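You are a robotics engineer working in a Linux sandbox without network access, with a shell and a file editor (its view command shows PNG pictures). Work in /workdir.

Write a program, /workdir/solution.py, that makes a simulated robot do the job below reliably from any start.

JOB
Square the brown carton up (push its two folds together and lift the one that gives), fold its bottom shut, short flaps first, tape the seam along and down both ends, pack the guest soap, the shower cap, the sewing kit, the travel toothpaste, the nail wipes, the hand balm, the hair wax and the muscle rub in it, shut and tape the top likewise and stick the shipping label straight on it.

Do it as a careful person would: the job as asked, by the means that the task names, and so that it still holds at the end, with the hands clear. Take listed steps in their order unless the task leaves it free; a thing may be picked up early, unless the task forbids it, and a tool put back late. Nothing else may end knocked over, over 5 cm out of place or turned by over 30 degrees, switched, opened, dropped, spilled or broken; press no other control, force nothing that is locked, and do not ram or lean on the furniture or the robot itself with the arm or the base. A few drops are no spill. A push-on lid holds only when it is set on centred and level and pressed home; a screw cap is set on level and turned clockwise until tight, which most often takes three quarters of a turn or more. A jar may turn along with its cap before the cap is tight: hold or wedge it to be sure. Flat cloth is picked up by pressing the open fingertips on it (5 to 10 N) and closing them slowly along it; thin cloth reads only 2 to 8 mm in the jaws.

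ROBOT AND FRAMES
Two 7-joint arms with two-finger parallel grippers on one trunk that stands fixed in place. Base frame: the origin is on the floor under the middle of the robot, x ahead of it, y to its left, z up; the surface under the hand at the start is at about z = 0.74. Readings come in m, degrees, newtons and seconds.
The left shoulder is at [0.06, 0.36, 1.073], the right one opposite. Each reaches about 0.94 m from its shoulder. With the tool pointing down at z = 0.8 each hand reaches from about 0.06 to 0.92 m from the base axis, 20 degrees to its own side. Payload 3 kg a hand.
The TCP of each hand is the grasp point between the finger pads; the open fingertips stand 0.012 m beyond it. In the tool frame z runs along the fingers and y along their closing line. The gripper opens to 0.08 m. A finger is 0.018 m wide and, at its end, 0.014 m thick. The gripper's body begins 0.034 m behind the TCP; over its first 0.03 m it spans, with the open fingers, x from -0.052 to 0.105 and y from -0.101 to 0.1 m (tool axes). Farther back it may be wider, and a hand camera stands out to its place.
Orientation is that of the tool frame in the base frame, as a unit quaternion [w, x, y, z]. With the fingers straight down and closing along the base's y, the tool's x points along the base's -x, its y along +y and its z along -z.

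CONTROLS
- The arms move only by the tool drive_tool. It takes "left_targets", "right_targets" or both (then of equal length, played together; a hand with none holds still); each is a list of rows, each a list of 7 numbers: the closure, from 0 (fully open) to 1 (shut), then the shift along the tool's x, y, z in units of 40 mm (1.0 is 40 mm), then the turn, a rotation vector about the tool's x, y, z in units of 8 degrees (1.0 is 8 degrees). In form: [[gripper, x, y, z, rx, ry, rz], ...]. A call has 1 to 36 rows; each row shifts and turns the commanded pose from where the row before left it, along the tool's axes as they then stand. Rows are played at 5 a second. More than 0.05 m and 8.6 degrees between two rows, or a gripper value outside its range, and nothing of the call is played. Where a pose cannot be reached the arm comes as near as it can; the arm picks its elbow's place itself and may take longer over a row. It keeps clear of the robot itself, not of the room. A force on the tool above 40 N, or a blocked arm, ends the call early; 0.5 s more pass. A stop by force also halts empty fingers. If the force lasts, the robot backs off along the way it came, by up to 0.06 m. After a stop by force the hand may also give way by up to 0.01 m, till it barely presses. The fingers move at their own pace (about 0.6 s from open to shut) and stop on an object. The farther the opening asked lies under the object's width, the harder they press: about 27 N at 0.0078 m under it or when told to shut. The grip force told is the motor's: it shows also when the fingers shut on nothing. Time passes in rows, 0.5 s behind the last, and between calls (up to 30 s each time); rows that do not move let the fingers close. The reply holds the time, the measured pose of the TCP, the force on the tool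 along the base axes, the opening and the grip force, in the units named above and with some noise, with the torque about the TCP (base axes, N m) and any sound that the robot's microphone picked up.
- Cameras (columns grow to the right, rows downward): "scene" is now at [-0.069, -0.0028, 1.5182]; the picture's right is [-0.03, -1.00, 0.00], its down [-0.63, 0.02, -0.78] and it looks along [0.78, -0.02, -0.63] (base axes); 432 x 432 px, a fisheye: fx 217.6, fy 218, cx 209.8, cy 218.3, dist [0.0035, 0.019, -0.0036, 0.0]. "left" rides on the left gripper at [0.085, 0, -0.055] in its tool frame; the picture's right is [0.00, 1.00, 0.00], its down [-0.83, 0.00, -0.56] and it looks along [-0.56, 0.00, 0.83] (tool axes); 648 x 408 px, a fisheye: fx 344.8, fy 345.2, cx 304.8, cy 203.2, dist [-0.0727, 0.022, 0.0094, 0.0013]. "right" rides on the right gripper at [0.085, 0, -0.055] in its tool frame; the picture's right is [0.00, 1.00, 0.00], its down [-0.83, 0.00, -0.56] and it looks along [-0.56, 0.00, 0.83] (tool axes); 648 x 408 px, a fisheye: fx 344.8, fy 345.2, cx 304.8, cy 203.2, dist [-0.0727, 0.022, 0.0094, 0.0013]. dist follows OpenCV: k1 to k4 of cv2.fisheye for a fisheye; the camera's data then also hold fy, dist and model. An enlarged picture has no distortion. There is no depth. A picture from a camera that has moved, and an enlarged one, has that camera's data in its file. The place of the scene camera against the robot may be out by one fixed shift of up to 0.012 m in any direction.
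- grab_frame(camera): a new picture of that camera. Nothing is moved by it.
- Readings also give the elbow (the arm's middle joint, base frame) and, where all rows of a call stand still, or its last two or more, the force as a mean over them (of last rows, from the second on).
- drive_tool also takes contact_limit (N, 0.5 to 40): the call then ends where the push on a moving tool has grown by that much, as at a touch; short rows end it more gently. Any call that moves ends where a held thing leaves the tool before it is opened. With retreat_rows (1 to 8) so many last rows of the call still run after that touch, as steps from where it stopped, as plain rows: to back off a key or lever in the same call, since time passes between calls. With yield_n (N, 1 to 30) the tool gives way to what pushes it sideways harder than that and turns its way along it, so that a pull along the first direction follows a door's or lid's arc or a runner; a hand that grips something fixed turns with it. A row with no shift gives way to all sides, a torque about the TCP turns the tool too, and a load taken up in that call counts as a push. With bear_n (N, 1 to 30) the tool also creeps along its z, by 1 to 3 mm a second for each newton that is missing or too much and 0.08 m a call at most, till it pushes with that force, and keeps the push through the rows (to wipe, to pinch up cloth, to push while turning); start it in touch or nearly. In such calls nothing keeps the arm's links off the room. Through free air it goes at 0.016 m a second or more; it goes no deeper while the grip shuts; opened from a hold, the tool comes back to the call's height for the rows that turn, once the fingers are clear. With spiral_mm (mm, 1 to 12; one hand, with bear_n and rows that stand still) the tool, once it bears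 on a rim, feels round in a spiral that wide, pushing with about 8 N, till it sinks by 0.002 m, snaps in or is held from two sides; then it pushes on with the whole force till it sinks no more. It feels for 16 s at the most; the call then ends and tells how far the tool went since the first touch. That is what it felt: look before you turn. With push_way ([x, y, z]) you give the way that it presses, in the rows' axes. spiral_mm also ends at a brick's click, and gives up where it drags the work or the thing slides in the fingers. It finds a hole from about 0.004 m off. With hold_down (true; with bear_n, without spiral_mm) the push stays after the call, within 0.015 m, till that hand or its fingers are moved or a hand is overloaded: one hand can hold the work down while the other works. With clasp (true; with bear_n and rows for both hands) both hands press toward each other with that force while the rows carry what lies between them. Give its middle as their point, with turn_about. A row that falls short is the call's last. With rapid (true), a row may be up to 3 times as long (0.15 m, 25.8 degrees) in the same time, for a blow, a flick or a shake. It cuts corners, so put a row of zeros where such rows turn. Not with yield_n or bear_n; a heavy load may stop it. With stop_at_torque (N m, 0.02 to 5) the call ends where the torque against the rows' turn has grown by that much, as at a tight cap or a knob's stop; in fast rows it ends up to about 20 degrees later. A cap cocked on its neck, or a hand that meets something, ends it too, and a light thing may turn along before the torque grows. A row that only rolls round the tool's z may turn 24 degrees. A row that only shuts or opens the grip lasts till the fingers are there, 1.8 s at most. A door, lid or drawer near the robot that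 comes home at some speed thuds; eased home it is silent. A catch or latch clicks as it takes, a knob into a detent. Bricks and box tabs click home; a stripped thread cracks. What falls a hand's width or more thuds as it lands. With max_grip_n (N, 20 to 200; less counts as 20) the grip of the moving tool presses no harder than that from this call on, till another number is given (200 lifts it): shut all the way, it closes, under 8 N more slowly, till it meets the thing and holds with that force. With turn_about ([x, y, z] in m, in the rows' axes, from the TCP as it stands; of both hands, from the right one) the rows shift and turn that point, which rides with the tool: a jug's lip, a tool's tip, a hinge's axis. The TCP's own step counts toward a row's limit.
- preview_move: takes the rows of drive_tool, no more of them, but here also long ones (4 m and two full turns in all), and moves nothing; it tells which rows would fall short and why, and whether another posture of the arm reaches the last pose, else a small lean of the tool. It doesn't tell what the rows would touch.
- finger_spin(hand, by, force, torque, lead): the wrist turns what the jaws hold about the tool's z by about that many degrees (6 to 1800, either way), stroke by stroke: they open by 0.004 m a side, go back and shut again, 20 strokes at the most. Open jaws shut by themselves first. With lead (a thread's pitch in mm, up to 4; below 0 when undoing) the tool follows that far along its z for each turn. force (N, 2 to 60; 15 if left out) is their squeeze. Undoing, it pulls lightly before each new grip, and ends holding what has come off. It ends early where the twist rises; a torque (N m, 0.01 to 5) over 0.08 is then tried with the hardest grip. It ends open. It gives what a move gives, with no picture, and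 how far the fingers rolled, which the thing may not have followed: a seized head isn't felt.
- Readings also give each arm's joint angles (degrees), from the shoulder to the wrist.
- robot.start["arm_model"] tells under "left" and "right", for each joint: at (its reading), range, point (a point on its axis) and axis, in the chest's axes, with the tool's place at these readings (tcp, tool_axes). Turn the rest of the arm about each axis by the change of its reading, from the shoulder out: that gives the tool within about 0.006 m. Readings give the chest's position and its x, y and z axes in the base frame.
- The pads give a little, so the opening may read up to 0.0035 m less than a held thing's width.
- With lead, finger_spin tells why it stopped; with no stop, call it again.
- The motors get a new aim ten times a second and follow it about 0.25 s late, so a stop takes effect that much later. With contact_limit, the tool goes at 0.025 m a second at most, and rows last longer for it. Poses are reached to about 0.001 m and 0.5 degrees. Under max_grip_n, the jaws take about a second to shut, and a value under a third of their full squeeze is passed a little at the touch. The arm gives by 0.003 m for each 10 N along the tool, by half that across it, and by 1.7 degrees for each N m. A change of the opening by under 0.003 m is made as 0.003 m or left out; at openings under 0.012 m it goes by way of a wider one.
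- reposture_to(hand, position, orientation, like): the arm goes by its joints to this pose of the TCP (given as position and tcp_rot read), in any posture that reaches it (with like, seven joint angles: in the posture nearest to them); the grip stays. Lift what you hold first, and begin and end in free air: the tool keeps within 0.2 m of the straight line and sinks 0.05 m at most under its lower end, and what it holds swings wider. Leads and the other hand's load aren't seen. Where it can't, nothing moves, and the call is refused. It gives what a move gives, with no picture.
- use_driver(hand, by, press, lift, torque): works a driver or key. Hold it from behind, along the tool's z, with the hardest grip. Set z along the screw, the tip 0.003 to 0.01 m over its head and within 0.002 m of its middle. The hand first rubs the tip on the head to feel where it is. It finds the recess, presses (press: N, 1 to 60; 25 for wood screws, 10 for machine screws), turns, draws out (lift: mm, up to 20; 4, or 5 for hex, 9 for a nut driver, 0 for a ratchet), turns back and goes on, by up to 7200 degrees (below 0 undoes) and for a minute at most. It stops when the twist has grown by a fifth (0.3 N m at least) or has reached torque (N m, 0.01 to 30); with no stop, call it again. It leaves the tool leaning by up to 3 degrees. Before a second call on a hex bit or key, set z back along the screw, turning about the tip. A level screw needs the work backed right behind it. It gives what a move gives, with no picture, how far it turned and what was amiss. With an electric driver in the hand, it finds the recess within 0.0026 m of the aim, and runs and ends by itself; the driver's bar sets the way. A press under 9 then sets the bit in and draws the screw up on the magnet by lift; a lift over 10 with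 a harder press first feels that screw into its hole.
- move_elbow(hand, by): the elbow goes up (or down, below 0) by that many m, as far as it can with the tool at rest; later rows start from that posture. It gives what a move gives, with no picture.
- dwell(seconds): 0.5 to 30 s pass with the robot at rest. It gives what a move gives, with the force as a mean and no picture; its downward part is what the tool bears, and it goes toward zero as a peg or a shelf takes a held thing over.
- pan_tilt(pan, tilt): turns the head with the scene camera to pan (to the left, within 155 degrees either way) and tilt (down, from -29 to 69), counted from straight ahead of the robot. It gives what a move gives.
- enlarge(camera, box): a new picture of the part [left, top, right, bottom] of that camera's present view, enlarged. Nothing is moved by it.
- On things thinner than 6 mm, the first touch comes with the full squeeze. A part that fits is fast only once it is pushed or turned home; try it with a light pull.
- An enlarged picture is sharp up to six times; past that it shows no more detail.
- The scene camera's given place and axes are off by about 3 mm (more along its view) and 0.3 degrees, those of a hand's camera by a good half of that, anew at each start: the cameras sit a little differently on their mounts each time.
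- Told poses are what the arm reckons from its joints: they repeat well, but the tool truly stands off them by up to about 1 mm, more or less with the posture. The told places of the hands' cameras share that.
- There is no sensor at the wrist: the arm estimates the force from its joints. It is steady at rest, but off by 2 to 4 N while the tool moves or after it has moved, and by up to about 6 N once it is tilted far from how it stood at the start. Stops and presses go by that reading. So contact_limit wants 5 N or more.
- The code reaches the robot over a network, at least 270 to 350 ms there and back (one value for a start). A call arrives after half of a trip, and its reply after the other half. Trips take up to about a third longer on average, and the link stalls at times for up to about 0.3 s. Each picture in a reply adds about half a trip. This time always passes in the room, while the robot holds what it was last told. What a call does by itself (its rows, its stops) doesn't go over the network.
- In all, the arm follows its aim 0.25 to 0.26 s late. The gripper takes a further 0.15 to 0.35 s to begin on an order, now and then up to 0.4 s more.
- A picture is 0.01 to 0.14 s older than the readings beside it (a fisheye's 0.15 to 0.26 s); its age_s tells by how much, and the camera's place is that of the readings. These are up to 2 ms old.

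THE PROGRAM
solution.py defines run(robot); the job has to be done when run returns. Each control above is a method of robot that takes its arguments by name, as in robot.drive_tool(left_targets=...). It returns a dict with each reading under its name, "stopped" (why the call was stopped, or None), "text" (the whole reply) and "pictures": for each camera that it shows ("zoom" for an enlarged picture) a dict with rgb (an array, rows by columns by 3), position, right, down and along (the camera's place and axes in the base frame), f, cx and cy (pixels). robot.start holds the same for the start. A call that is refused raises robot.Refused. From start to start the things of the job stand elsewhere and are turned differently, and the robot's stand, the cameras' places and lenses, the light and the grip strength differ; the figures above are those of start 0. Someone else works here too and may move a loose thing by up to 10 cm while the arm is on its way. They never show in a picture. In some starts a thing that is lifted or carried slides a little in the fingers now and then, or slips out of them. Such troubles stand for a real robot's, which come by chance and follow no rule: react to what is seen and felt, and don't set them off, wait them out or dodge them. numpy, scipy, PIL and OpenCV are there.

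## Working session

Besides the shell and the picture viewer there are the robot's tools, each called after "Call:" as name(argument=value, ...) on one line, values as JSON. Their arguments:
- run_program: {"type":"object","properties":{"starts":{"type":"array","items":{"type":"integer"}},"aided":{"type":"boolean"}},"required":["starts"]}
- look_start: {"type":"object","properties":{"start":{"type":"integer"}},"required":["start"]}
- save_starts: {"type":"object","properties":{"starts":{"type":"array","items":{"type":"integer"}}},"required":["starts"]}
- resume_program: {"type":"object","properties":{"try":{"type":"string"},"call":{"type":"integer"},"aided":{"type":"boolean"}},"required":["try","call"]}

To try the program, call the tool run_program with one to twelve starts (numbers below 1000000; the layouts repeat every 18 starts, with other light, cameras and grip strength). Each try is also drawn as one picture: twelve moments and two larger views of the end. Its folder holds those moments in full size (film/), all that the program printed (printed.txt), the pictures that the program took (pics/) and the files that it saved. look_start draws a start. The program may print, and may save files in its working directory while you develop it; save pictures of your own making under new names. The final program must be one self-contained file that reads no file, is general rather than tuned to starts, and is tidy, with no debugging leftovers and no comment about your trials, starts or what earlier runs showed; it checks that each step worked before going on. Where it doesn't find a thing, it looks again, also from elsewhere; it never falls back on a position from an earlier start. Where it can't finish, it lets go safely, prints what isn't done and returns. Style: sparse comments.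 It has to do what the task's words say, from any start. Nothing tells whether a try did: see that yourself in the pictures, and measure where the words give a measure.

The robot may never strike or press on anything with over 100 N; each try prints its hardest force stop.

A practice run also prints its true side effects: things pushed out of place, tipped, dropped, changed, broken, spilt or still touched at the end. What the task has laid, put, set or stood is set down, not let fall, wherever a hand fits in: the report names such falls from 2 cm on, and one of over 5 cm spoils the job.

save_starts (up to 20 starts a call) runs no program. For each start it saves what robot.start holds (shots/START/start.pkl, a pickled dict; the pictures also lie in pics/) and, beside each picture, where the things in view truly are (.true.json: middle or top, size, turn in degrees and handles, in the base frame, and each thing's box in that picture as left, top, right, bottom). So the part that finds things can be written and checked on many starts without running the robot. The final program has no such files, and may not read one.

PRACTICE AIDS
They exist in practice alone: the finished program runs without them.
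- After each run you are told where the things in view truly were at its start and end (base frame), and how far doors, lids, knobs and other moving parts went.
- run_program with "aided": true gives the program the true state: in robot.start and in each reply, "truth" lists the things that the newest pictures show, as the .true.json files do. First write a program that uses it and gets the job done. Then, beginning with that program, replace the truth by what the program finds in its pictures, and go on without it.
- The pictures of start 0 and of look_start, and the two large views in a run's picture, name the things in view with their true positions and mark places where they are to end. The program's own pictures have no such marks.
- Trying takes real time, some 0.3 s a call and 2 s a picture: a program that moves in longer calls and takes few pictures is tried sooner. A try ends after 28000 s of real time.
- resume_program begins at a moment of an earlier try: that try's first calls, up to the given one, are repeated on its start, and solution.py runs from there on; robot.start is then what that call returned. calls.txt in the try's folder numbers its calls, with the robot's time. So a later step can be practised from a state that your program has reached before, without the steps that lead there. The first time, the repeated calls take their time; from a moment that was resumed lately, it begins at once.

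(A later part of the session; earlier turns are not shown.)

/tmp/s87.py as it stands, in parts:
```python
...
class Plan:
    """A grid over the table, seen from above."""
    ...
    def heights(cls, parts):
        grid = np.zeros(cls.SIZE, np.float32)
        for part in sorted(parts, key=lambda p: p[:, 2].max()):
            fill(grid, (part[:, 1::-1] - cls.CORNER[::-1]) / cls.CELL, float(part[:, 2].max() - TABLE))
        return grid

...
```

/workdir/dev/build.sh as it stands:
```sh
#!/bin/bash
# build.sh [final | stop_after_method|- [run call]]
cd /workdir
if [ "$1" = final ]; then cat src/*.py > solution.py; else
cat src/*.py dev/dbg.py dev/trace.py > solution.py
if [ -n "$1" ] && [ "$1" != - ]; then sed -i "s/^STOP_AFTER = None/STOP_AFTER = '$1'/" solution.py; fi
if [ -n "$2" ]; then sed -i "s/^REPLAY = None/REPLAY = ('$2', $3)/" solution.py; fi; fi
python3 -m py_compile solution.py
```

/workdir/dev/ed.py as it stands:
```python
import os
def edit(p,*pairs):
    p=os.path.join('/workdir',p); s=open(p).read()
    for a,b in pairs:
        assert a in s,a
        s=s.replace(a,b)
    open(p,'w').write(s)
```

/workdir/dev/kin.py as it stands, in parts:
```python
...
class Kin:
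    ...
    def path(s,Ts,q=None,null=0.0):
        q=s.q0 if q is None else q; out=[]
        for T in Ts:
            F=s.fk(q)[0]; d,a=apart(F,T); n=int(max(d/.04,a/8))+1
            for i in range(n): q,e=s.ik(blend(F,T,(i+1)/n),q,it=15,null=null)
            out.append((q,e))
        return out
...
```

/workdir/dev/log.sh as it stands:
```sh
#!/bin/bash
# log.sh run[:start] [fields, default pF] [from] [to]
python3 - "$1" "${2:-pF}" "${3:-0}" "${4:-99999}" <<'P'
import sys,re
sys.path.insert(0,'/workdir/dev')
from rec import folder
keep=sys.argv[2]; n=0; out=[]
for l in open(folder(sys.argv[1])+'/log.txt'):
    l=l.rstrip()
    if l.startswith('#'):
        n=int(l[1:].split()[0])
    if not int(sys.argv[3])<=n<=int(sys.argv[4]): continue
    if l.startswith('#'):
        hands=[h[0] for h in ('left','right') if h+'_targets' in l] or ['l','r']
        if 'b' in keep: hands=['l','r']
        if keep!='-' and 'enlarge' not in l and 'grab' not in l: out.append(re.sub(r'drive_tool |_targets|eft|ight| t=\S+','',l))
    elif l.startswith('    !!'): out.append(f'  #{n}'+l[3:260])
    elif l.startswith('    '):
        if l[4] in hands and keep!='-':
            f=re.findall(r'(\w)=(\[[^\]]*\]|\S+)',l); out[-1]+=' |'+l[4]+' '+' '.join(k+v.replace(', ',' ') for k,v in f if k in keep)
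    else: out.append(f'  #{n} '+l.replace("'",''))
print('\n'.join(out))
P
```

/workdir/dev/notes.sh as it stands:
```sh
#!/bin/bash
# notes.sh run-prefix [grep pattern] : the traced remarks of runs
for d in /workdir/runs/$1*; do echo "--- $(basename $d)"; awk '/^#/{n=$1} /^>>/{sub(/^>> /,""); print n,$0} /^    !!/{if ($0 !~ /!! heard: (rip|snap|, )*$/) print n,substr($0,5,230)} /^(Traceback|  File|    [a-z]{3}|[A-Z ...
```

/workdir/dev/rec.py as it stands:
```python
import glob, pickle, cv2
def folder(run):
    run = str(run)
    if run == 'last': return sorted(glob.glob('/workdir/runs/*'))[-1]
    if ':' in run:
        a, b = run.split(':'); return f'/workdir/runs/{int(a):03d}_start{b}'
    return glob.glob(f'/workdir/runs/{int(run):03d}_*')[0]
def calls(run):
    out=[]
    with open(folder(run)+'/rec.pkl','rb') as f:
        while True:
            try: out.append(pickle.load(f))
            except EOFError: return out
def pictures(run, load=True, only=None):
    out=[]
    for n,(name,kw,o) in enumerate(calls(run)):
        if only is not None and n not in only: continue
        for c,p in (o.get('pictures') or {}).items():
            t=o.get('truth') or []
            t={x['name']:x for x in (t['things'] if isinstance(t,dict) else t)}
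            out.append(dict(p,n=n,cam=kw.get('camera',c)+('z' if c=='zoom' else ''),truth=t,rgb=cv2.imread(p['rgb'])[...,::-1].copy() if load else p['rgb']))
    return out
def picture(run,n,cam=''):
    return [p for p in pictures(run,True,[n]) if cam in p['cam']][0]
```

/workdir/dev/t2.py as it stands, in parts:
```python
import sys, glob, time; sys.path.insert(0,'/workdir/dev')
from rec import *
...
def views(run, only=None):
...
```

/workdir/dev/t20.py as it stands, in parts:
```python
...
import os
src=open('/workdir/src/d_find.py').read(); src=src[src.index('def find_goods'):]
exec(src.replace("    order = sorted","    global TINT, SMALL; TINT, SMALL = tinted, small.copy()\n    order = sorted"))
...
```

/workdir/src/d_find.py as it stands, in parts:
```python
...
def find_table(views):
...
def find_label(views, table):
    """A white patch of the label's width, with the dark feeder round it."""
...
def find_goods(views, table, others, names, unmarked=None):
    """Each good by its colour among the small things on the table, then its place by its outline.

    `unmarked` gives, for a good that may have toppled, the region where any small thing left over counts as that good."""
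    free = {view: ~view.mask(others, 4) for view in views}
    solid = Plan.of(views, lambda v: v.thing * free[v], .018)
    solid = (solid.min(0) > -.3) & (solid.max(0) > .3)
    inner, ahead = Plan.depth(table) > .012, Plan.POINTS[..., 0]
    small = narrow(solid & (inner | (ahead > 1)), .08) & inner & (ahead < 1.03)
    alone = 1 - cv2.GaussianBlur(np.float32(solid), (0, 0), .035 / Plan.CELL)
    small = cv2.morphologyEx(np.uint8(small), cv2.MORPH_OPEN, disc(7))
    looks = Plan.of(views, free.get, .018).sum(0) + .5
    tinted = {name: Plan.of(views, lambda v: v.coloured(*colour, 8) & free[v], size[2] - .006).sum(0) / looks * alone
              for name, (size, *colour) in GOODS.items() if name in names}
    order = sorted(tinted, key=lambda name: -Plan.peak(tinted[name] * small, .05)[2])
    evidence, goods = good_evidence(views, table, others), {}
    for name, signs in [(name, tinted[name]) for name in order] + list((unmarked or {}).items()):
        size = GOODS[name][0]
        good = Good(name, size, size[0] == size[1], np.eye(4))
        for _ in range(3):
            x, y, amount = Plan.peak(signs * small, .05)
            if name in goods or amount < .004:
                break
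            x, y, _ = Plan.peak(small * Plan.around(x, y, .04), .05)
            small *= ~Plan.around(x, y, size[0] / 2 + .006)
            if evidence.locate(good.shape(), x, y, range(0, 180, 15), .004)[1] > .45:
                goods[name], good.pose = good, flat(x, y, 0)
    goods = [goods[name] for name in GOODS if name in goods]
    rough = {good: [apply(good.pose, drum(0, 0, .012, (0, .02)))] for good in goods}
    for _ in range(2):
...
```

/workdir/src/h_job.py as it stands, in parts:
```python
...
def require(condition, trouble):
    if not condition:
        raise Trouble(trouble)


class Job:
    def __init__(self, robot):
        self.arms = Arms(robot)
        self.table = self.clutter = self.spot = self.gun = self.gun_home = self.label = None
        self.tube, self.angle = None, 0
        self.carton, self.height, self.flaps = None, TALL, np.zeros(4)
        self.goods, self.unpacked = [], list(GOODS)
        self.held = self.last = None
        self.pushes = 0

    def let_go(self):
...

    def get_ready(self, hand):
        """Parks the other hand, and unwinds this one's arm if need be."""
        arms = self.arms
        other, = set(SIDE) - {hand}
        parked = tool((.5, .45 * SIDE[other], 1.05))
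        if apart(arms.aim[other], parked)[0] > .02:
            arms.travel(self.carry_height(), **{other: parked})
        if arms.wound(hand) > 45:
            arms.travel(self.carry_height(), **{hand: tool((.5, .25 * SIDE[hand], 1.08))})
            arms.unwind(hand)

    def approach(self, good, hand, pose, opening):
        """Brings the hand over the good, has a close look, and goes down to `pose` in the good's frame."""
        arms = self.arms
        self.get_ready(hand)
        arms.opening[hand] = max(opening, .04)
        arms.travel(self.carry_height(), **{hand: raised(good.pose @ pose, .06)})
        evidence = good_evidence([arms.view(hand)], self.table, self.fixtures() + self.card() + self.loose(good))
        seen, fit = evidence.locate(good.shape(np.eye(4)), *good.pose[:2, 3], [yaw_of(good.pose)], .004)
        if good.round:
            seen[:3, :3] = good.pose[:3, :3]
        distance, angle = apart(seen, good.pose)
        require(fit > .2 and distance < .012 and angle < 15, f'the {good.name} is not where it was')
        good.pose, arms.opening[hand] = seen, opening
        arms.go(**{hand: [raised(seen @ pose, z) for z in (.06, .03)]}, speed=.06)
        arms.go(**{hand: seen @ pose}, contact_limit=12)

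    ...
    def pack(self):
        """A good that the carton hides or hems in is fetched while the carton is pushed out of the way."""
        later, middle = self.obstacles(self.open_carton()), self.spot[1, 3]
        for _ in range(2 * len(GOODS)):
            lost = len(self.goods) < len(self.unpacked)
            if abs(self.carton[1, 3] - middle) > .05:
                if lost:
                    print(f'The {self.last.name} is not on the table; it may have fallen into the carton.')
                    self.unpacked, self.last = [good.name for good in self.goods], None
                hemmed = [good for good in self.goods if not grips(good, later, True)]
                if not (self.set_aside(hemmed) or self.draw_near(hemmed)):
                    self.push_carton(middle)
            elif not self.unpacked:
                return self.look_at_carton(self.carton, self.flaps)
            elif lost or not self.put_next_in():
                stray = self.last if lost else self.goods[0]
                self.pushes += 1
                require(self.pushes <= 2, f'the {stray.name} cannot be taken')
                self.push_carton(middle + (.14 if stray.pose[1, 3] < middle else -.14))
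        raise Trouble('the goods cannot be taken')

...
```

```bash
cd /workdir; python3 - <<'P'
import sys; sys.path.insert(0,'/workdir/dev')
from ed import edit
edit('/workdir/src/d_find.py',('np.float32(solid), (0, 0), .035','np.float32(solid | (Plan.heights(others) > 0)), (0, 0), .035'),('amount < .004','amount < .003'))
P
cd dev; python3 t20.py ../runs/061_start52 ../runs/048_start32 ../runs/048_start24 ../runs/078_start68 ../runs/047_start20 ../runs/090_start109 ../runs/090_start124;  ./notes.sh 078_start51 . | head -5; python3 - <<'P'
from t2 import *
C=calls('078:51'); print([(n,c[0][:4]) for n,c in enumerate(C)][:20])
for n in (2,8,14):
    V=views('078:51',(n,n+1,n+3,n+4))
    if len(V)==4:
        table=find_table(V); l=find_label(V,table); print(n,None if l is None else l[:2,3])
P
python3 show.py 078:51 2 600 3 6 9 12
```

```text
061:52 8 aste 0.026/0.012@(0.73,-0.47) e=3
048:32 8 ipes 0.007/0.000@(0.35,-0.90) e=1
048:24 8 ipes 0.042/0.018@(0.81,0.29) e=4
078:68 8 ipes 0.013/0.000@(0.35,-0.90) e=2
047:20 8 aste 0.027/0.000@(0.35,-0.90) e=1 ipes 0.021/0.000@(0.35,-0.90) e=2
090:109 8
090:124 8
--- 078_start51
#12 goods soap(-3.2 2.0 0.0)  cap(-0.8 0.5 1.5)  kit(-5.3 2.0 1.1) aste(0.5 1.0 -0.8) ipes(-3.8 3.0 -0.1) balm(-2.5 3.0 0.0)  wax(-2.0 2.0 -0.0)  rub(-1.5 2.0 -0.0)
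#12 survey gun (4.1 1.0 0.2) label (1.0 -0.2 0.0) flat (-1.2 -0.0 0.6) 1 spot [0.645 0.   ]
#12 == make_room t=14.9
#17 at shower cap left lean 0 (-2.2 2.6 -0.2)
[(0, 'star'), (1, 'driv'), (2, 'grab'), (3, 'grab'), (4, 'driv'), (5, 'grab'), (6, 'grab'), (7, 'driv'), (8, 'grab'), (9, 'grab'), (10, 'driv'), (11, 'grab'), (12, 'grab'), (13, 'driv'), (14, 'driv'), (15, 'grab'), (16, 'driv'), (17, 'driv'), (18, 'driv'), (19, 'driv')]
2 None
8 [ 0.796  -0.5552]
4
```

View /tmp/a.png

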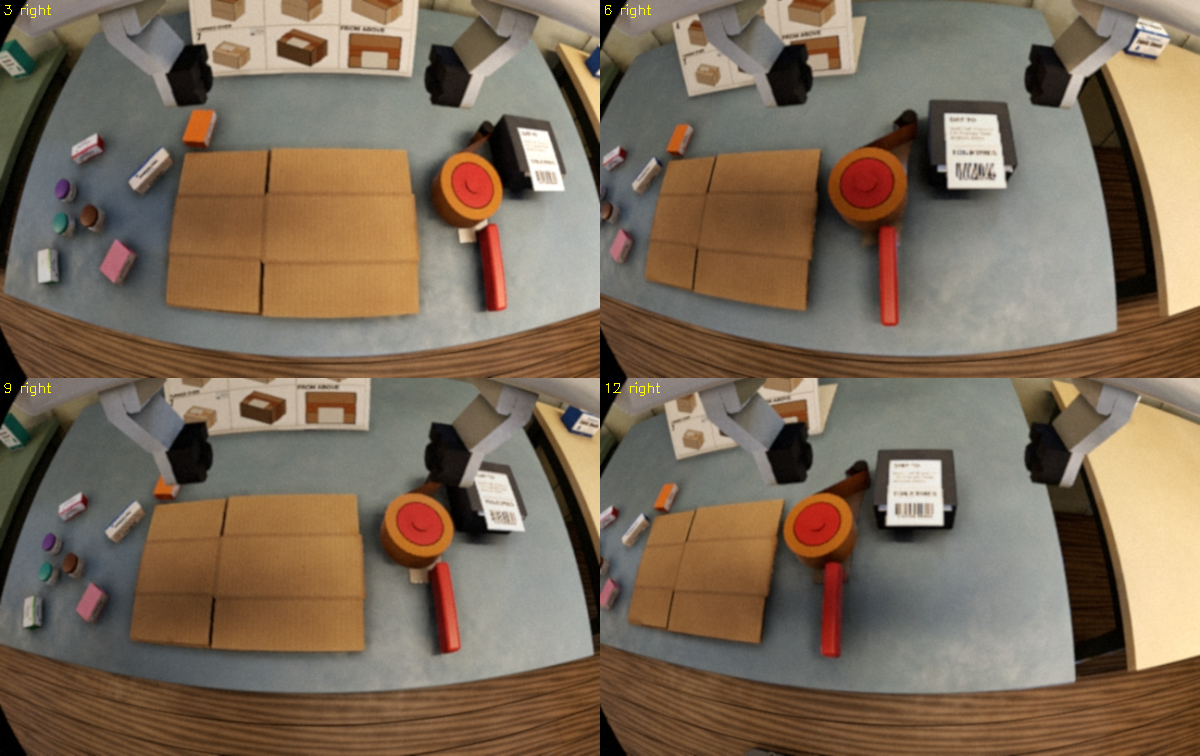

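```bash
cd /workdir; python3 - <<'P'
import sys; sys.path.insert(0,'/workdir/dev')
from ed import edit
edit('/workdir/src/h_job.py',
('        self.pushes = 0\n','        self.effort = 0\n'),
('''                self.pushes += 1
                require(self.pushes <= 2, f'the {stray.name} cannot be taken')
''',''),
('''    def get_ready(self, hand):
        """Parks the other hand, and unwinds this one's arm if need be."""
        arms = self.arms
''','''    def get_ready(self, hand, effort):
        """Parks the other hand, and unwinds this one's arm if need be. The effort spent on the goods has a limit."""
        self.effort += effort
        require(self.effort < 50, 'the goods cannot be brought into the carton')
        arms = self.arms
'''),
('''        self.get_ready(hand)
        arms.opening[hand] = max''','''        self.get_ready(hand, 1)
        arms.opening[hand] = max'''),
('''        self.get_ready(hand)
        self.arms.opening[hand] = .08''','''        self.get_ready(hand, 5)
        self.arms.opening[hand] = .08'''))
P
dev/build.sh final; python3 - <<'P'
import re,ast
s=open('/workdir/solution.py').read(); t=ast.parse(s)
names=[n.name for n in ast.walk(t) if isinstance(n,(ast.FunctionDef,ast.ClassDef))]+[x.id for n in t.body if isinstance(n,ast.Assign) for g in n.targets for x in ast.walk(g) if isinstance(x,ast.Name)]
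print([n for n in set(names) if len(re.findall(r'\b'+n+r'\b',s))<2], max(map(len,s.split('\n'))), len(s.split('\n')))
P
cd dev; (timeout 280 python3 t8.py 087:67 087:70 | cut -c1-260 > /tmp/o1 & timeout 280 python3 t8.py 087:53 078:50 | cut -c1-260 > /tmp/o2; wait); grep -A1 '^goods' /tmp/o1 /tmp/o2 | grep -v '^--'; timeout 200 python3 dry.py 1 9 | tail -2; cd ..; dev/build.sh
```

```text
['run'] 148 1627
/tmp/o1:goods 32 mean [2.38 0.35 1.  ]
/tmp/o1-     [(4.3, 1.9, 1.0, '087:67', 2, 'nail wipes'), (4.3, 1.1, 1.0, '087:70', 2, 'nail wipes'), (3.8, 1.5, 1.0, '087:70', 217, 'nail wipes')]
1 ok t=347 calls=174 cpu=8 Sl:wax0 Sl:rub0 Sl:balm0 Sl:wipe0 Sl:soap0 Sl:toot30 Sr:kit45 Sl:cap40 40 Pl:soap0 42 Pl:cap0 44 Pr:kit0 40 Pl:toot0 38 Pl:wipe0 38 Pl:balm0 38 Pl:wax0 38 Pl:rub0 {'make_room right card': (3, 0.827, -0.061, 0.752)}
9 ok t=328 calls=159 cpu=5 Sl:soap0 Sl:kit0 Sl:rub10 Sl:cap40 Sl:wipe25 PULLraste Sr:toot25 40 Pl:soap0 42 Pl:cap0 44 Pl:kit0 40 Pr:toot0 38 Pl:wipe0 38 Pl:balm0 38 Pl:wax0 38 Pl:rub0 {}
Traceback (most recent call last):
  File "/workdir/dev/t8.py", line 10, in <module>
    over_,single=sets(calls(run)); A=alltruth(run); table=None
                      ~~~~~^^^^^
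  File "/workdir/dev/rec.py", line 10, in calls
    with open(folder(run)+'/rec.pkl','rb') as f:
         ~~~~^^^^^^^^^^^^^^^^^^^^^^^^^^^^^
FileNotFoundError: [Errno 2] No such file or directory: '/workdir/runs/078_start50/rec.pkl'
```

Call:
run_program(starts=[127,128,129,130])

```text
start 127: the program ran to its end; ended at 981 s after 438 calls; force stops 0; side effects: guest soap was let fall 4 cm into its place; sewing kit was let fall 3 cm into its place; hand balm was let fall 2 cm into its place; hair wax was let fall 4 cm into its place; muscle rub was let fall 3 cm into its place; picture: runs/091_start127/film.png
truly, at the start (base frame, m): brown carton middle [0.693, -0.145, 0.742], turned -102.0 degrees; guest soap middle [0.783, 0.245, 0.753], turned 73.0 degrees; brown carton inside top [0.649, -0.136, 0.818], turned -102.0 degrees; shower cap middle [0.918, 0.187, 0.752], turned 21.0 degrees; sewing kit middle [0.901, -0.077, 0.751], turned 90.0 degrees; travel toothpaste middle [0.854, 0.038, 0.753], turned -40.0 degrees; nail wipes middle [0.757, 0.091, 0.755], turned 106.0 degrees; hand balm middle [0.657, 0.27, 0.758], turned 173.0 degrees; hair wax middle [0.552, 0.036, 0.758], turned -171.0 degrees; muscle rub middle [0.639, 0.138, 0.758], turned 149.0 degrees; shipping label middle [0.772, -0.654, 0.815], turned -67.0 degrees; brown carton back bottom flap middle [0.576, -0.274, 0.751], turned to 0.0 degrees (shut 90.0, open 0.0); brown carton front bottom flap middle [0.606, -0.127, 0.742], turned to 0.0 degrees (shut 90.0, open 0.0); brown carton left bottom flap middle [0.617, -0.093, 0.748], turned to 0.0 degrees (shut 90.0, open 0.0); brown carton back wall middle [0.663, -0.292, 0.751], turned to 178.0 degrees (shut 90.0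, open 0.0); brown carton left wall middle [0.7, -0.111, 0.748], turned to 2.0 degrees (shut 90.0, open 0.0)
truly, at the end (base frame, m): brown carton middle [0.638, 0.073, 0.792], turned 1.0 degrees; shipping label middle [0.772, -0.654, 0.815], turned -67.0 degrees; brown carton front top flap middle [0.639, 0.035, 0.843], turned to 90.2 degrees (shut 90.0, open 0.0); brown carton back top flap middle [0.647, -0.042, 0.843], turned to 90.0 degrees (shut 90.0, open 0.0); brown carton left top flap middle [0.569, -0.004, 0.839], turned to 89.9 degrees (shut 90.0, open 0.0); brown carton back wall middle [0.648, -0.08, 0.792], turned to 92.3 degrees (shut 90.0, open 0.0); brown carton left wall middle [0.531, -0.006, 0.792], turned to 87.7 degrees (shut 90.0, open 0.0)
truly, parts that move: brown carton back bottom flap turns from 90 (shut) to 0 (open) degrees: 0 at the start, 0 to 90.3 on the way, 89.8 at the end; brown carton front bottom flap turns from 90 (shut) to 0 (open) degrees: 0 at the start, -0.7 to 90.3 on the way, 90 at the end; brown carton left bottom flap turns from 90 (shut) to 0 (open) degrees: 0 at the start, 0 to 161.7 on the way, 89.7 at the end; brown carton back wall turns from 90 (shut) to 0 (open) degrees: 178 at the start, 45 to 178 on the way, 92.3 at the end; brown carton left wall turns from 90 (shut) to 0 (open) degrees: 2 at the start, 2 to 135 on the way, 87.7 at the end; brown carton back top flap turns from 90 (shut) to 0 (open) degrees: 0 at the start, -140.1 to 90.3 on the way, 90 at the end; brown carton left top flap turns from 90 (shut) to 0 (open) degrees: 0 at the start, 0 to 106.6 on the way, 89.9 at the end; brown carton front top flap turns from 90 (shut) to 0 (open) degrees: 0 at the start, -136.4 to 90.3 on the way, 90.2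 at the end
Stopped because a pose is out of reach. Not done: sticking the label on

start 128: the program ran to its end; ended at 847 s after 389 calls; force stops 0; side effects: guest soap was let fall 4 cm into its place; shower cap was let fall 2 cm into its place; sewing kit was let fall 3 cm into its place; hand balm was let fall 3 cm into its place; hair wax was let fall 4 cm into its place; muscle rub was let fall 3 cm into its place; picture: runs/091_start128/film.png
truly, at the start (base frame, m): brown carton middle [0.685, -0.014, 0.742], turned -102.0 degrees; guest soap middle [0.647, 0.246, 0.753], turned -34.0 degrees; brown carton inside top [0.641, -0.005, 0.818], turned -102.0 degrees; shower cap middle [0.902, 0.102, 0.752], turned -12.0 degrees; sewing kit middle [0.846, -0.164, 0.751], turned -95.0 degrees; travel toothpaste middle [0.589, 0.381, 0.753], turned -54.0 degrees; nail wipes middle [0.843, 0.24, 0.755], turned 135.0 degrees; hand balm middle [0.568, 0.293, 0.758], turned -8.0 degrees; hair wax middle [0.806, 0.32, 0.758], turned -136.0 degrees; muscle rub middle [0.78, 0.158, 0.758], turned -116.0 degrees; shipping label middle [0.769, -0.518, 0.815], turned -89.0 degrees; brown carton back bottom flap middle [0.567, -0.142, 0.751], turned to 0.0 degrees (shut 90.0, open 0.0); brown carton back wall middle [0.654, -0.16, 0.751], turned to 178.0 degrees (shut 90.0, open 0.0); brown carton back top flap middle [0.74, -0.179, 0.751], turned to 0.0 degrees (shut 90.0, open 0.0); brown carton front bottom flap middle [0.598, 0.005, 0.742], turned to 0.0 degrees (shut 90.0, open 0.0); brown carton left bottom flap middle [0.609, 0.038, 0.748], turned to 0.0 degrees (shut 90.0, open 0.0)
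truly, at the end (base frame, m): brown carton middle [0.641, 0.084, 0.792], turned 0.0 degrees; shipping label middle [0.769, -0.518, 0.815], turned -89.0 degrees; brown carton front top flap middle [0.641, 0.046, 0.843], turned to 90.2 degrees (shut 90.0, open 0.0); brown carton back top flap middle [0.648, -0.031, 0.843], turned to 89.9 degrees (shut 90.0, open 0.0); brown carton left top flap middle [0.571, 0.008, 0.839], turned to 89.9 degrees (shut 90.0, open 0.0); brown carton back wall middle [0.648, -0.069, 0.792], turned to 92.1 degrees (shut 90.0, open 0.0); brown carton left wall middle [0.533, 0.006, 0.792], turned to 87.9 degrees (shut 90.0, open 0.0); red tape gun middle [0.732, -0.35, 0.769], turned -4.0 degrees
truly, parts that move: brown carton back bottom flap turns from 90 (shut) to 0 (open) degrees: 0 at the start, 0 to 90.3 on the way, 90 at the end; brown carton back wall turns from 90 (shut) to 0 (open) degrees: 178 at the start, 45 to 178 on the way, 92.1 at the end; brown carton back top flap turns from 90 (shut) to 0 (open) degrees: 0 at the start, -137.8 to 90.3 on the way, 89.9 at the end; brown carton front bottom flap turns from 90 (shut) to 0 (open) degrees: 0 at the start, -0.8 to 90.3 on the way, 90 at the end; brown carton left bottom flap turns from 90 (shut) to 0 (open) degrees: 0 at the start, 0 to 164.8 on the way, 89.7 at the end; brown carton front top flap turns from 90 (shut) to 0 (open) degrees: 0 at the start, -139.1 to 90.3 on the way, 90.2 at the end; brown carton left wall turns from 90 (shut) to 0 (open) degrees: 2 at the start, 2 to 135 on the way, 87.9 at the end; brown carton left top flap turns from 90 (shut) to 0 (open) degrees: 0 at the start, 0 to 108.8 on the way, 89.9 at the end
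Stopped because a pose is out of reach. Not done: sticking the label on

start 129: the program ran to its end; ended at 922 s after 420 calls; force stops 0; side effects: guest soap was let fall 3 cm into its place; shower cap was let fall 4 cm into its place; sewing kit was let fall 4 cm into its place; hair wax was let fall 3 cm into its place; muscle rub was let fall 3 cm into its place; picture: runs/091_start129/film.png
truly, at the start (base frame, m): brown carton middle [0.677, 0.0, 0.742], turned -95.0 degrees; guest soap middle [0.606, 0.204, 0.753], turned -115.0 degrees; brown carton inside top [0.632, 0.004, 0.818], turned -95.0 degrees; shower cap middle [0.878, 0.073, 0.752], turned 58.0 degrees; sewing kit middle [0.884, -0.041, 0.751], turned 152.0 degrees; travel toothpaste middle [0.682, 0.38, 0.753], turned 39.0 degrees; nail wipes middle [0.826, 0.204, 0.755], turned 12.0 degrees; hand balm middle [0.681, 0.159, 0.758], turned -55.0 degrees; hair wax middle [0.571, 0.343, 0.758], turned -143.0 degrees; muscle rub middle [0.697, 0.24, 0.758], turned -102.0 degrees; shipping label middle [0.795, -0.505, 0.815], turned -90.0 degrees; brown carton back bottom flap middle [0.574, -0.142, 0.751], turned to 0.0 degrees (shut 90.0, open 0.0); brown carton left bottom flap middle [0.595, 0.042, 0.748], turned to 0.0 degrees (shut 90.0, open 0.0); brown carton back wall middle [0.663, -0.15, 0.751], turned to 178.0 degrees (shut 90.0, open 0.0); brown carton left wall middle [0.68, 0.035, 0.748], turned to 2.0 degrees (shut 90.0, open 0.0); brown carton front bottom flap middle [0.588, 0.008, 0.742], turned to 0.0 degrees (shut 90.0, open 0.0)
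truly, at the end (base frame, m): brown carton middle [0.641, 0.082, 0.792], turned 0.0 degrees; shipping label middle [0.795, -0.505, 0.815], turned -90.0 degrees; brown carton front top flap middle [0.642, 0.043, 0.843], turned to 90.2 degrees (shut 90.0, open 0.0); brown carton back top flap middle [0.647, -0.034, 0.843], turned to 90.0 degrees (shut 90.0, open 0.0); brown carton left top flap middle [0.571, 0.005, 0.839], turned to 89.9 degrees (shut 90.0, open 0.0); brown carton back wall middle [0.648, -0.072, 0.792], turned to 92.0 degrees (shut 90.0, open 0.0); brown carton left wall middle [0.533, 0.004, 0.792], turned to 88.0 degrees (shut 90.0, open 0.0); red tape gun middle [0.716, -0.367, 0.769], turned 1.0 degrees
truly, parts that move: brown carton back bottom flap turns from 90 (shut) to 0 (open) degrees: 0 at the start, 0 to 90.3 on the way, 90 at the end; brown carton left bottom flap turns from 90 (shut) to 0 (open) degrees: 0 at the start, 0 to 162.1 on the way, 89.7 at the end; brown carton back wall turns from 90 (shut) to 0 (open) degrees: 178 at the start, 45 to 178 on the way, 92 at the end; brown carton left wall turns from 90 (shut) to 0 (open) degrees: 2 at the start, 2 to 135 on the way, 88 at the end; brown carton front bottom flap turns from 90 (shut) to 0 (open) degrees: 0 at the start, -0.6 to 90.3 on the way, 90 at the end; brown carton back top flap turns from 90 (shut) to 0 (open) degrees: 0 at the start, -139.1 to 90.3 on the way, 90 at the end; brown carton left top flap turns from 90 (shut) to 0 (open) degrees: 0 at the start, 0 to 108.5 on the way, 89.9 at the end; brown carton front top flap turns from 90 (shut) to 0 (open) degrees: 0 at the start, -139.1 to 90.3 on the way, 90.2 at the end
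Stopped because a pose is out of reach. Not done: sticking the label on

start 130: the program ran to its end; ended at 165 s after 86 calls; force stops 0; side effects: none; picture: runs/091_start130/film.png
truly, at the start (base frame, m): brown carton middle [0.678, -0.005, 0.742], turned -96.0 degrees; guest soap middle [0.598, 0.349, 0.753], turned 179.0 degrees; brown carton inside top [0.634, -0.001, 0.818], turned -96.0 degrees; shower cap middle [0.771, 0.268, 0.752], turned 121.0 degrees; sewing kit middle [0.685, 0.265, 0.751], turned -14.0 degrees; travel toothpaste middle [0.907, 0.254, 0.753], turned -163.0 degrees; nail wipes middle [0.796, 0.408, 0.755], turned -31.0 degrees; hand balm middle [0.681, 0.367, 0.758], turned -87.0 degrees; hair wax middle [0.638, 0.168, 0.758], turned 169.0 degrees; muscle rub middle [0.581, 0.252, 0.758], turned 140.0 degrees; shipping label middle [0.903, -0.519, 0.815], turned -80.0 degrees; brown carton back bottom flap middle [0.574, -0.145, 0.751], turned to 0.0 degrees (shut 90.0, open 0.0); brown carton back wall middle [0.662, -0.154, 0.751], turned to 178.0 degrees (shut 90.0, open 0.0); brown carton back top flap middle [0.75, -0.164, 0.751], turned to 0.0 degrees (shut 90.0, open 0.0); brown carton front bottom flap middle [0.59, 0.004, 0.742], turned to 0.0 degrees (shut 90.0, open 0.0); brown carton left bottom flap middle [0.598, 0.039, 0.748], turned to 0.0 degrees (shut 90.0, open 0.0)
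truly, at the end (base frame, m): brown carton middle [0.643, 0.065, 0.742], turned -89.0 degrees; guest soap middle [0.598, 0.349, 0.753], turned 179.0 degrees; brown carton inside top [0.598, 0.064, 0.818], turned -89.0 degrees; shower cap middle [0.771, 0.268, 0.752], turned 121.0 degrees; sewing kit middle [0.824, 0.489, 0.751], turned 1.0 degrees; travel toothpaste middle [0.907, 0.254, 0.753], turned -163.0 degrees; nail wipes middle [0.796, 0.408, 0.755], turned -31.0 degrees; hand balm middle [0.681, 0.367, 0.758], turned -87.0 degrees; hair wax middle [0.814, 0.188, 0.758], turned -174.0 degrees; muscle rub middle [0.626, 0.426, 0.758], turned 146.0 degrees; shipping label middle [0.903, -0.519, 0.815], turned -80.0 degrees; brown carton left bottom flap middle [0.557, 0.129, 0.804], turned to 0.0 degrees (shut 90.0, open 0.0); brown carton back bottom flap middle [0.555, -0.029, 0.863], turned to 0.0 degrees (shut 90.0, open 0.0); brown carton right bottom flap middle [0.559, -0.094, 0.801], turned to 0.0 degrees (shut 90.0, open 0.0); brown carton left wall middle [0.642, 0.13, 0.804], turned to 51.4 degrees (shut 90.0, open 0.0); brown carton back wall middle [0.644, -0.028, 0.863], turned to 128.6 degrees (shut 90.0, open 0.0)
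truly, parts that move: brown carton back bottom flap turns from 90 (shut) to 0 (open) degrees: 0 at the start, 0 to 0 on the way, 0 at the end; brown carton back wall turns from 90 (shut) to 0 (open) degrees: 178 at the start, 56.3 to 178 on the way, 128.6 at the end; brown carton back top flap turns from 90 (shut) to 0 (open) degrees: 0 at the start, 0 to 0 on the way, 0 at the end; brown carton front bottom flap turns from 90 (shut) to 0 (open) degrees: 0 at the start, 0 to 0.1 on the way, 0.1 at the end; brown carton left bottom flap turns from 90 (shut) to 0 (open) degrees: 0 at the start, 0 to 0 on the way, 0 at the end; brown carton front top flap turns from 90 (shut) to 0 (open) degrees: 0 at the start, 0 to 0.2 on the way, 0.2 at the end; brown carton left wall turns from 90 (shut) to 0 (open) degrees: 2 at the start, 2 to 123.7 on the way, 51.4 at the end; brown carton left top flap turns from 90 (shut) to 0 (open) degrees: 0 at the start, 0 to 0 on the way, 0 at the end
Stopped because the carton stays half open. Not done: squaring the carton up, standing it on end, folding the short bottom flaps, turning it seam forward, folding the long bottom flaps, taping the bottom, turning it over, spreading the top flaps, packing the goods, folding the short top flaps, shutting and taping the top, sticking the label on
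```

```bash
cd /workdir; for s in 127 128 129; do dev/notes.sh 091_start$s 'TROUBLE|explains|CRASH|stopped|reach|thud|END|fold_h|left the' | grep '^#' | cut -c1-200 | head -9; done; n=$(dev/notes.sh 091_start128 '== stick' | grep '^#' | head -1 | cut -d' ' -f1 | tr -d '#'); dev/log.sh 091:128 pq $((n-3)) $((n+8)) | cut -c1-330
```

```text
#110 fold_height 3.1
#396 !! left hand out of reach, approached as far as the arm can: row 10 (row 10: the arm is stretched; short by 0.005 m and 1.0 degrees)
#396 TROUBLE in stick_label a pose is out of reach
#398 !! left hand out of reach, approached as far as the arm can: row 1 (row 1: the arm is stretched; short by 0.008 m and 0.0 degrees)
#416 !! left hand out of reach, approached as far as the arm can: row 12 (row 12: the arm is stretched; short by 0.027 m and 6.0 degrees)
#416 TROUBLE in stick_label a pose is out of reach
#418 !! left hand out of reach, approached as far as the arm can: row 1 (row 1: the arm is stretched; short by 0.006 m and 0.0 degrees)
#435 !! left hand out of reach, approached as far as the arm can: row 10 (row 10: the arm is stretched; short by 0.027 m and 6.0 degrees)
#435 TROUBLE in stick_label a pose is out of reach
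#64 fold_height 2.1
#348 !! left hand out of reach, approached as far as the arm can: row 14 (row 14: the arm is stretched; short by 0.021 m and 6.0 degrees)
#348 TROUBLE in stick_label a pose is out of reach
#350 !! left hand out of reach, approached as far as the arm can: row 1 (row 1: the arm is stretched; short by 0.006 m and 0.0 degrees)
#367 !! left hand out of reach, approached as far as the arm can: row 10 (row 10: the arm is stretched; short by 0.027 m and 4.0 degrees)
#367 TROUBLE in stick_label a pose is out of reach
#369 !! left hand out of reach, approached as far as the arm can: row 1 (row 1: the arm is stretched; short by 0.018 m and 0.0 degrees)
#386 !! left hand out of reach, approached as far as the arm can: row 10 (row 10: the arm is stretched; short by 0.022 m and 2.0 degrees)
#386 TROUBLE in stick_label a pose is out of reach
#82 fold_height 3.8
#200 !! stopped in row 1 (left hand): the force on the tool changed by as much as was asked; the commanded pose now lies on the rows line, as far along as the tool got
#200 TROUBLE in approach stopped in row 1 (left hand): the force on the tool changed by as much as was asked; the commanded pose now lies on the rows line, as far along as the tool got
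#379 !! left hand out of reach, approached as far as the arm can: row 10 (row 10: the arm is stretched; short by 0.011 m and 1.0 degrees)
#379 TROUBLE in stick_label a pose is out of reach
#381 !! left hand out of reach, approached as far as the arm can: row 1 (row 1: the arm is stretched; short by 0.018 m and 0.0 degrees)
#398 !! left hand out of reach, approached as far as the arm can: row 10 (row 10: the arm is stretched; short by 0.016 m and 0.0 degrees)
#398 TROUBLE in stick_label a pose is out of reach
#400 !! left hand out of reach, approached as far as the arm can: row 1 (row 1: the arm is stretched; short by 0.006 m and 0.0 degrees)
#338 l=19 r=19 |l p[0.5165 0.2192 1.0508] q[-97.0 23.0 118.2 132.6 -23.5 61.1 35.0] |r p[0.516 -0.2201 1.0509] q[29.5 -11.0 -12.0 133.8 -3.0 56.9 19.6]
#339 reposture_to hand=l position=[0.51545, 0.21976, 1.05024] like=[21.200000000000003, -15, 0, 132.6, 0, 61.1, 35.0] orientation=[-0.000299998850507764, 0.0002999988505078069, 0.9999995050036707, 0.0008999965515234205] |l p[0.5153 0.2199 1.0498] q[31.6 -11.0 -14.0 133.9 -3.3 57.0 19.6] |r p[0.5159 -0.2203 1.0511] q[29.5 -11.0 -
  #341 >> carton [0.6427 0.0097] 0.9  [90. 90. 90. 88.] true {}
  #341 >> == stick_label t=781.2
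#342 l=2 r=2 |l p[0.5152 0.2198 1.0498] q[31.6 -11.0 -14.0 133.9 -3.3 57.0 19.6] |r p[0.5158 -0.2203 1.0511] q[29.5 -11.0 -12.0 133.9 -3.0 56.9 19.6]
  #344 >> carton [0.6427 0.0097] 0.9  [90. 90. 90. 88.] true {}
#345 l=2 r=2 |l p[0.5151 0.22 1.0498] q[31.6 -11.1 -14.1 134.1 -2.9 56.7 19.2] |r p[0.5158 -0.2203 1.0511] q[29.6 -11.0 -12.2 133.9 -2.5 56.9 19.1]
  #347 >> carton [0.6427 0.0097] 0.9  [90. 90. 90. 90.] true {}
#348 l=31 |l p[0.727 -0.0039 1.0047] q[28.0 64.0 -1.4 25.6 4.7 99.0 -63.2]
  #348 !! left hand out of reach, approached as far as the arm can: row 14 (row 14: the arm is stretched; short by 0.021 m and 6.0 degrees)
  #348 >> TROUBLE in stick_label a pose is out of reach
  #348 >> == let_go t=791.7
#349 l=1 r=1 |l p[0.7244 -0.0029 1.014] q[28.0 63.3 -1.3 25.6 4.5 99.9 -63.0] |r p[0.5154 -0.2202 1.061] q[29.5 -11.7 -12.1 133.1 -2.6 58.4 19.2]
```

```bash
cd /workdir; dev/log.sh 091:130 pF 46 64 | cut -c1-220; dev/notes.sh 091_start129 '== (bend|stand)' | head -3
```

```text
  #47 >> tube [0.6453 0.0356] 0.8 none 1 true []
  #47 >> == bend_open t=89.0
#48 l=17 r=17 |l p[0.6432 0.1653 0.7787] F[0.4 -0.3 -0.7] |r p[0.6494 -0.2373 0.7799] F[1.2 0.3 -0.6]
#49 l=6 r=6 |l p[0.6433 0.1644 0.7542] F[-0.6 -1.0 3.0] |r p[0.649 -0.2377 0.7551] F[0.5 -0.4 1.0]
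#50 l=5 r=5 |l p[0.6461 0.1563 0.7541] F[-1.2 27.1 4.7] |r p[0.6492 -0.2299 0.7539] F[-0.5 -26.6 3.0]
  #51 >> fold_height 5.9
#52 l=19 r=19 |l p[0.6436 0.1593 0.7545] F[0.2 5.0 -1.8] |r p[0.6493 -0.2055 0.8343] F[-0.1 -5.4 0.0]
#53 l=20 r=20 |l p[0.6443 0.096 0.9048] F[0.8 1.9 -1.4] |r p[0.6477 -0.0902 0.893] F[-0.9 -2.6 0.5]
#54 l=15 r=15 |l p[0.6443 0.1404 0.7833] F[-0.4 -0.2 0.3] |r p[0.6474 -0.1286 0.8945] F[0.2 -0.7 0.0]
#55 l=2 r=2 |l p[0.6432 0.1704 0.7987] F[0.1 -0.2 -0.6] |r p[0.6483 -0.1584 0.9099] F[0.6 -0.2 -0.1]
#56 l=24 r=24 |l p[0.5145 0.2188 1.1196] F[1.0 -0.7 -0.9] |r p[0.5156 -0.2199 1.1199] F[0.0 0.0 0.2]
#57 reposture_to hand=l position=[0.51485, 0.21964, 1.11988] like=[15.700000000000001, -15, 0, 127.0, 0, 67.5, 13.1] orientation=[4.2862641613479496e-17, 4.5138985102828797e-36, 0.9999999550000304, 0.00029999989550006447
  #59 >> tube [0.6437 0.0665] 1.0 none 51 true []
  #59 >> == let_go t=121.9
#60 l=1 r=1 |l p[0.5153 0.2196 1.1293] F[-0.8 0.1 -1.0] |r p[0.5158 -0.22 1.1291] F[-0.9 0.9 0.0]
#61 l=1 r=1 |l p[0.5151 0.2196 1.1295] F[-0.3 0.3 -1.2] |r p[0.5156 -0.2199 1.1294] F[-0.6 0.5 0.5]
#62 l=2 r=2 |l p[0.5151 0.2597 1.1404] F[0.9 0.7 0.9] |r p[0.5155 -0.2596 1.1401] F[-0.3 0.2 -2.4]
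  #62 >> == look_again t=126.9
#63 l=5 r=5 |l p[0.6602 0.3301 1.1099] F[-0.9 0.3 0.7] |r p[0.6601 -0.1795 1.1104] F[-0.7 0.1 0.5]
--- 091_start129
#77 == bend_open t=151.1
#89 == stand_up t=187.1
```

```bash
cd /workdir; for d in runs/07[4-9]* runs/08[0-7]* runs/09*; do l=$(awk '/^>> tube/{gsub(/.*\) |.*none /,""); printf "%s ", $1} /^>> fold_h/{printf "f%s ", $3} /^>> == bend_open/{printf "B "}' $d/log.txt 2>/dev/null); echo "$(basename $d | sed 's/_start/:/') $l"; done | sed -E 's/ ([0-9] )+/ /' | awk 'NF>1' | paste -sd'|' | cut -c1-2500; ls runs/091_start130/film; dev/log.sh 091:129 pF 79 85 | cut -c1-150; grep -l 'def rebend\|self.angle > 35\|self.angle >= 35\|angle < 35' runs/0[78]*/solution.py | tail -3
```

```text
074:37 B 76 |074:38 B 77 |074:39 B 76 |074:41 B 75 |076:42 B 75 |076:43 B 99 |076:44 B 76 |076:45 B 77 |077:46 B 76 |077:47 B 76 |077:63 B 76 |078:49 B 51 B 40 B 50 B 36 B 63 B 62 B |078:51 B 76 |078:66 B 75 |078:68 B 74 |087:53 B f4.7 75 |087:54 B f1.0 77 |087:67 B f3.8 75 |087:70 B f1.2 76 |090:109 B f2.9 76 |090:115 B f3.5 75 |090:116 B f1.0 76 |090:124 B f8.2 f8.0 f8.3 75 |091:127 B f3.1 76 |091:128 B f2.1 76 |091:129 B f3.8 77 |091:130 B f5.9 51 51 51 
00_0s.png
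01_14s.png
02_25s.png
03_44s.png
04_56s.png
05_68s.png
06_79s.png
07_95s.png
08_113s.png
09_134s.png
10_150s.png
11_165s.png
#79 l=5 r=5 |l p[0.647 0.1629 0.7787] F[0.3 -0.4 1.6] |r p[0.648 -0.2395 0.7807] F[-0.3 0.7 0.2]
#80 l=6 r=6 |l p[0.6469 0.1623 0.7542] F[-0.8 -0.8 0.4] |r p[0.6479 -0.2397 0.7559] F[0.2 0.2 1.1]
#81 l=5 r=5 |l p[0.6488 0.1547 0.7547] F[-2.5 28.5 5.1] |r p[0.6494 -0.2329 0.7561] F[-0.2 -29.7 3.6]
  #82 >> fold_height 3.8
#83 l=19 r=19 |l p[0.6473 0.1573 0.7553] F[-0.5 6.3 0.1] |r p[0.6485 -0.2087 0.8346] F[-0.4 -5.0 0.0]
#84 l=20 r=20 |l p[0.6475 0.0947 0.9058] F[0.2 0.5 0.5] |r p[0.6478 -0.0934 0.8938] F[1.0 -2.6 -0.2]
#85 l=15 r=15 |l p[0.6473 0.1375 0.7841] F[-0.2 -1.9 1.8] |r p[0.6478 -0.1306 0.8946] F[-0.2 -0.3 0.9]
runs/087_start70/solution.py
runs/088_start70/solution.py
runs/089_start53/solution.py
```

```bash
cd /workdir; sed -n '/def pop_open/,/def clasp/p' runs/078_start49/solution.py; python3 - <<'P'
import cv2,glob,numpy as np
fs=sorted(glob.glob('/workdir/runs/091_start130/film/*'))[5:11]
ims=[cv2.resize(cv2.imread(f),(600,450)) for f in fs]
for i,f in zip(ims,fs): cv2.putText(i,f.split('/')[-1],(5,20),0,.6,(0,255,255),2)
cv2.imwrite('/tmp/a.png',np.vstack([np.hstack(ims[:3]),np.hstack(ims[3:6])]))
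P
grep -E '^#(4[89]|5[0-5]) ' runs/091_start130/log.txt | cut -c1-20
```

```text
    def pop_open(self):
        """Pushes the folds together and lifts the right one; lays the carton down again if it stays flat."""
        def squeeze(*steps):
            arms.go(**within(self.tube, through([squeezing(*step) for step in steps])), speed=.03, rest=1)
            return arms.squeeze()
        arms = self.arms
        arms.travel(.9, **within(raised(self.tube, .025), squeezing(2.3, -.006)))
        squeeze((2.3, -.006))
        more = np.clip((34 - squeeze((2.3, .016))) / 2000, 0, .006)
        if squeeze((2.3, .016 + more), (6, .015 + more), (10, .013 + more), (15, .01), (20, .007), (30, .004), (35, .003)) < 11:
            return True
        squeeze((20, .004), (4, .006))

    def bend_open(self):
        arms, tube, start = self.arms, self.tube, self.angle
        arms.opening.update(left=.06, right=.06)
        try:
            if start < 12:
                if not self.pop_open():
                    return
                start = 35
            else:
                arms.travel(1, **within(raised(tube, .03), bending(start, start, .015)))
                arms.go(**within(tube, through([bending(start, start, .015), bending(start, start)])), speed=.05)
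            arms.go(**within(tube, through([bending(angle) for angle in np.linspace(start, 137, 21)])), speed=.06, rest=2)
            back = [bending(130), bending(120), bending(110, 90), bending(100, 90), bending(90, 82)]
            arms.go(**within(tube, through(back)), speed=.06)
        finally:
            arms.move_by(left=(0, .03, .015), right=(0, -.03, .015))

    def square_up(self):
        for _ in range(6):
            distance, angle = apart(self.tube, self.flat_spot())
            if self.angle > 72:
                return
            if self.angle < 12 and (distance > .012 or angle > 4):
                self.slide_flat()
            else:
                self.bend_open()
                self.look_at_tube()
        raise Trouble('the carton does not open')

    def clasp(self, path, hold, half):
#48 t=95.2 drive_too
#49 t=97.4 drive_too
#50 t=99.2 drive_too
#51 t=99.2 grab_fram
#52 t=104.6 drive_to
#53 t=109.4 drive_to
#54 t=113.3 drive_to
#55 t=114.6 drive_to
```

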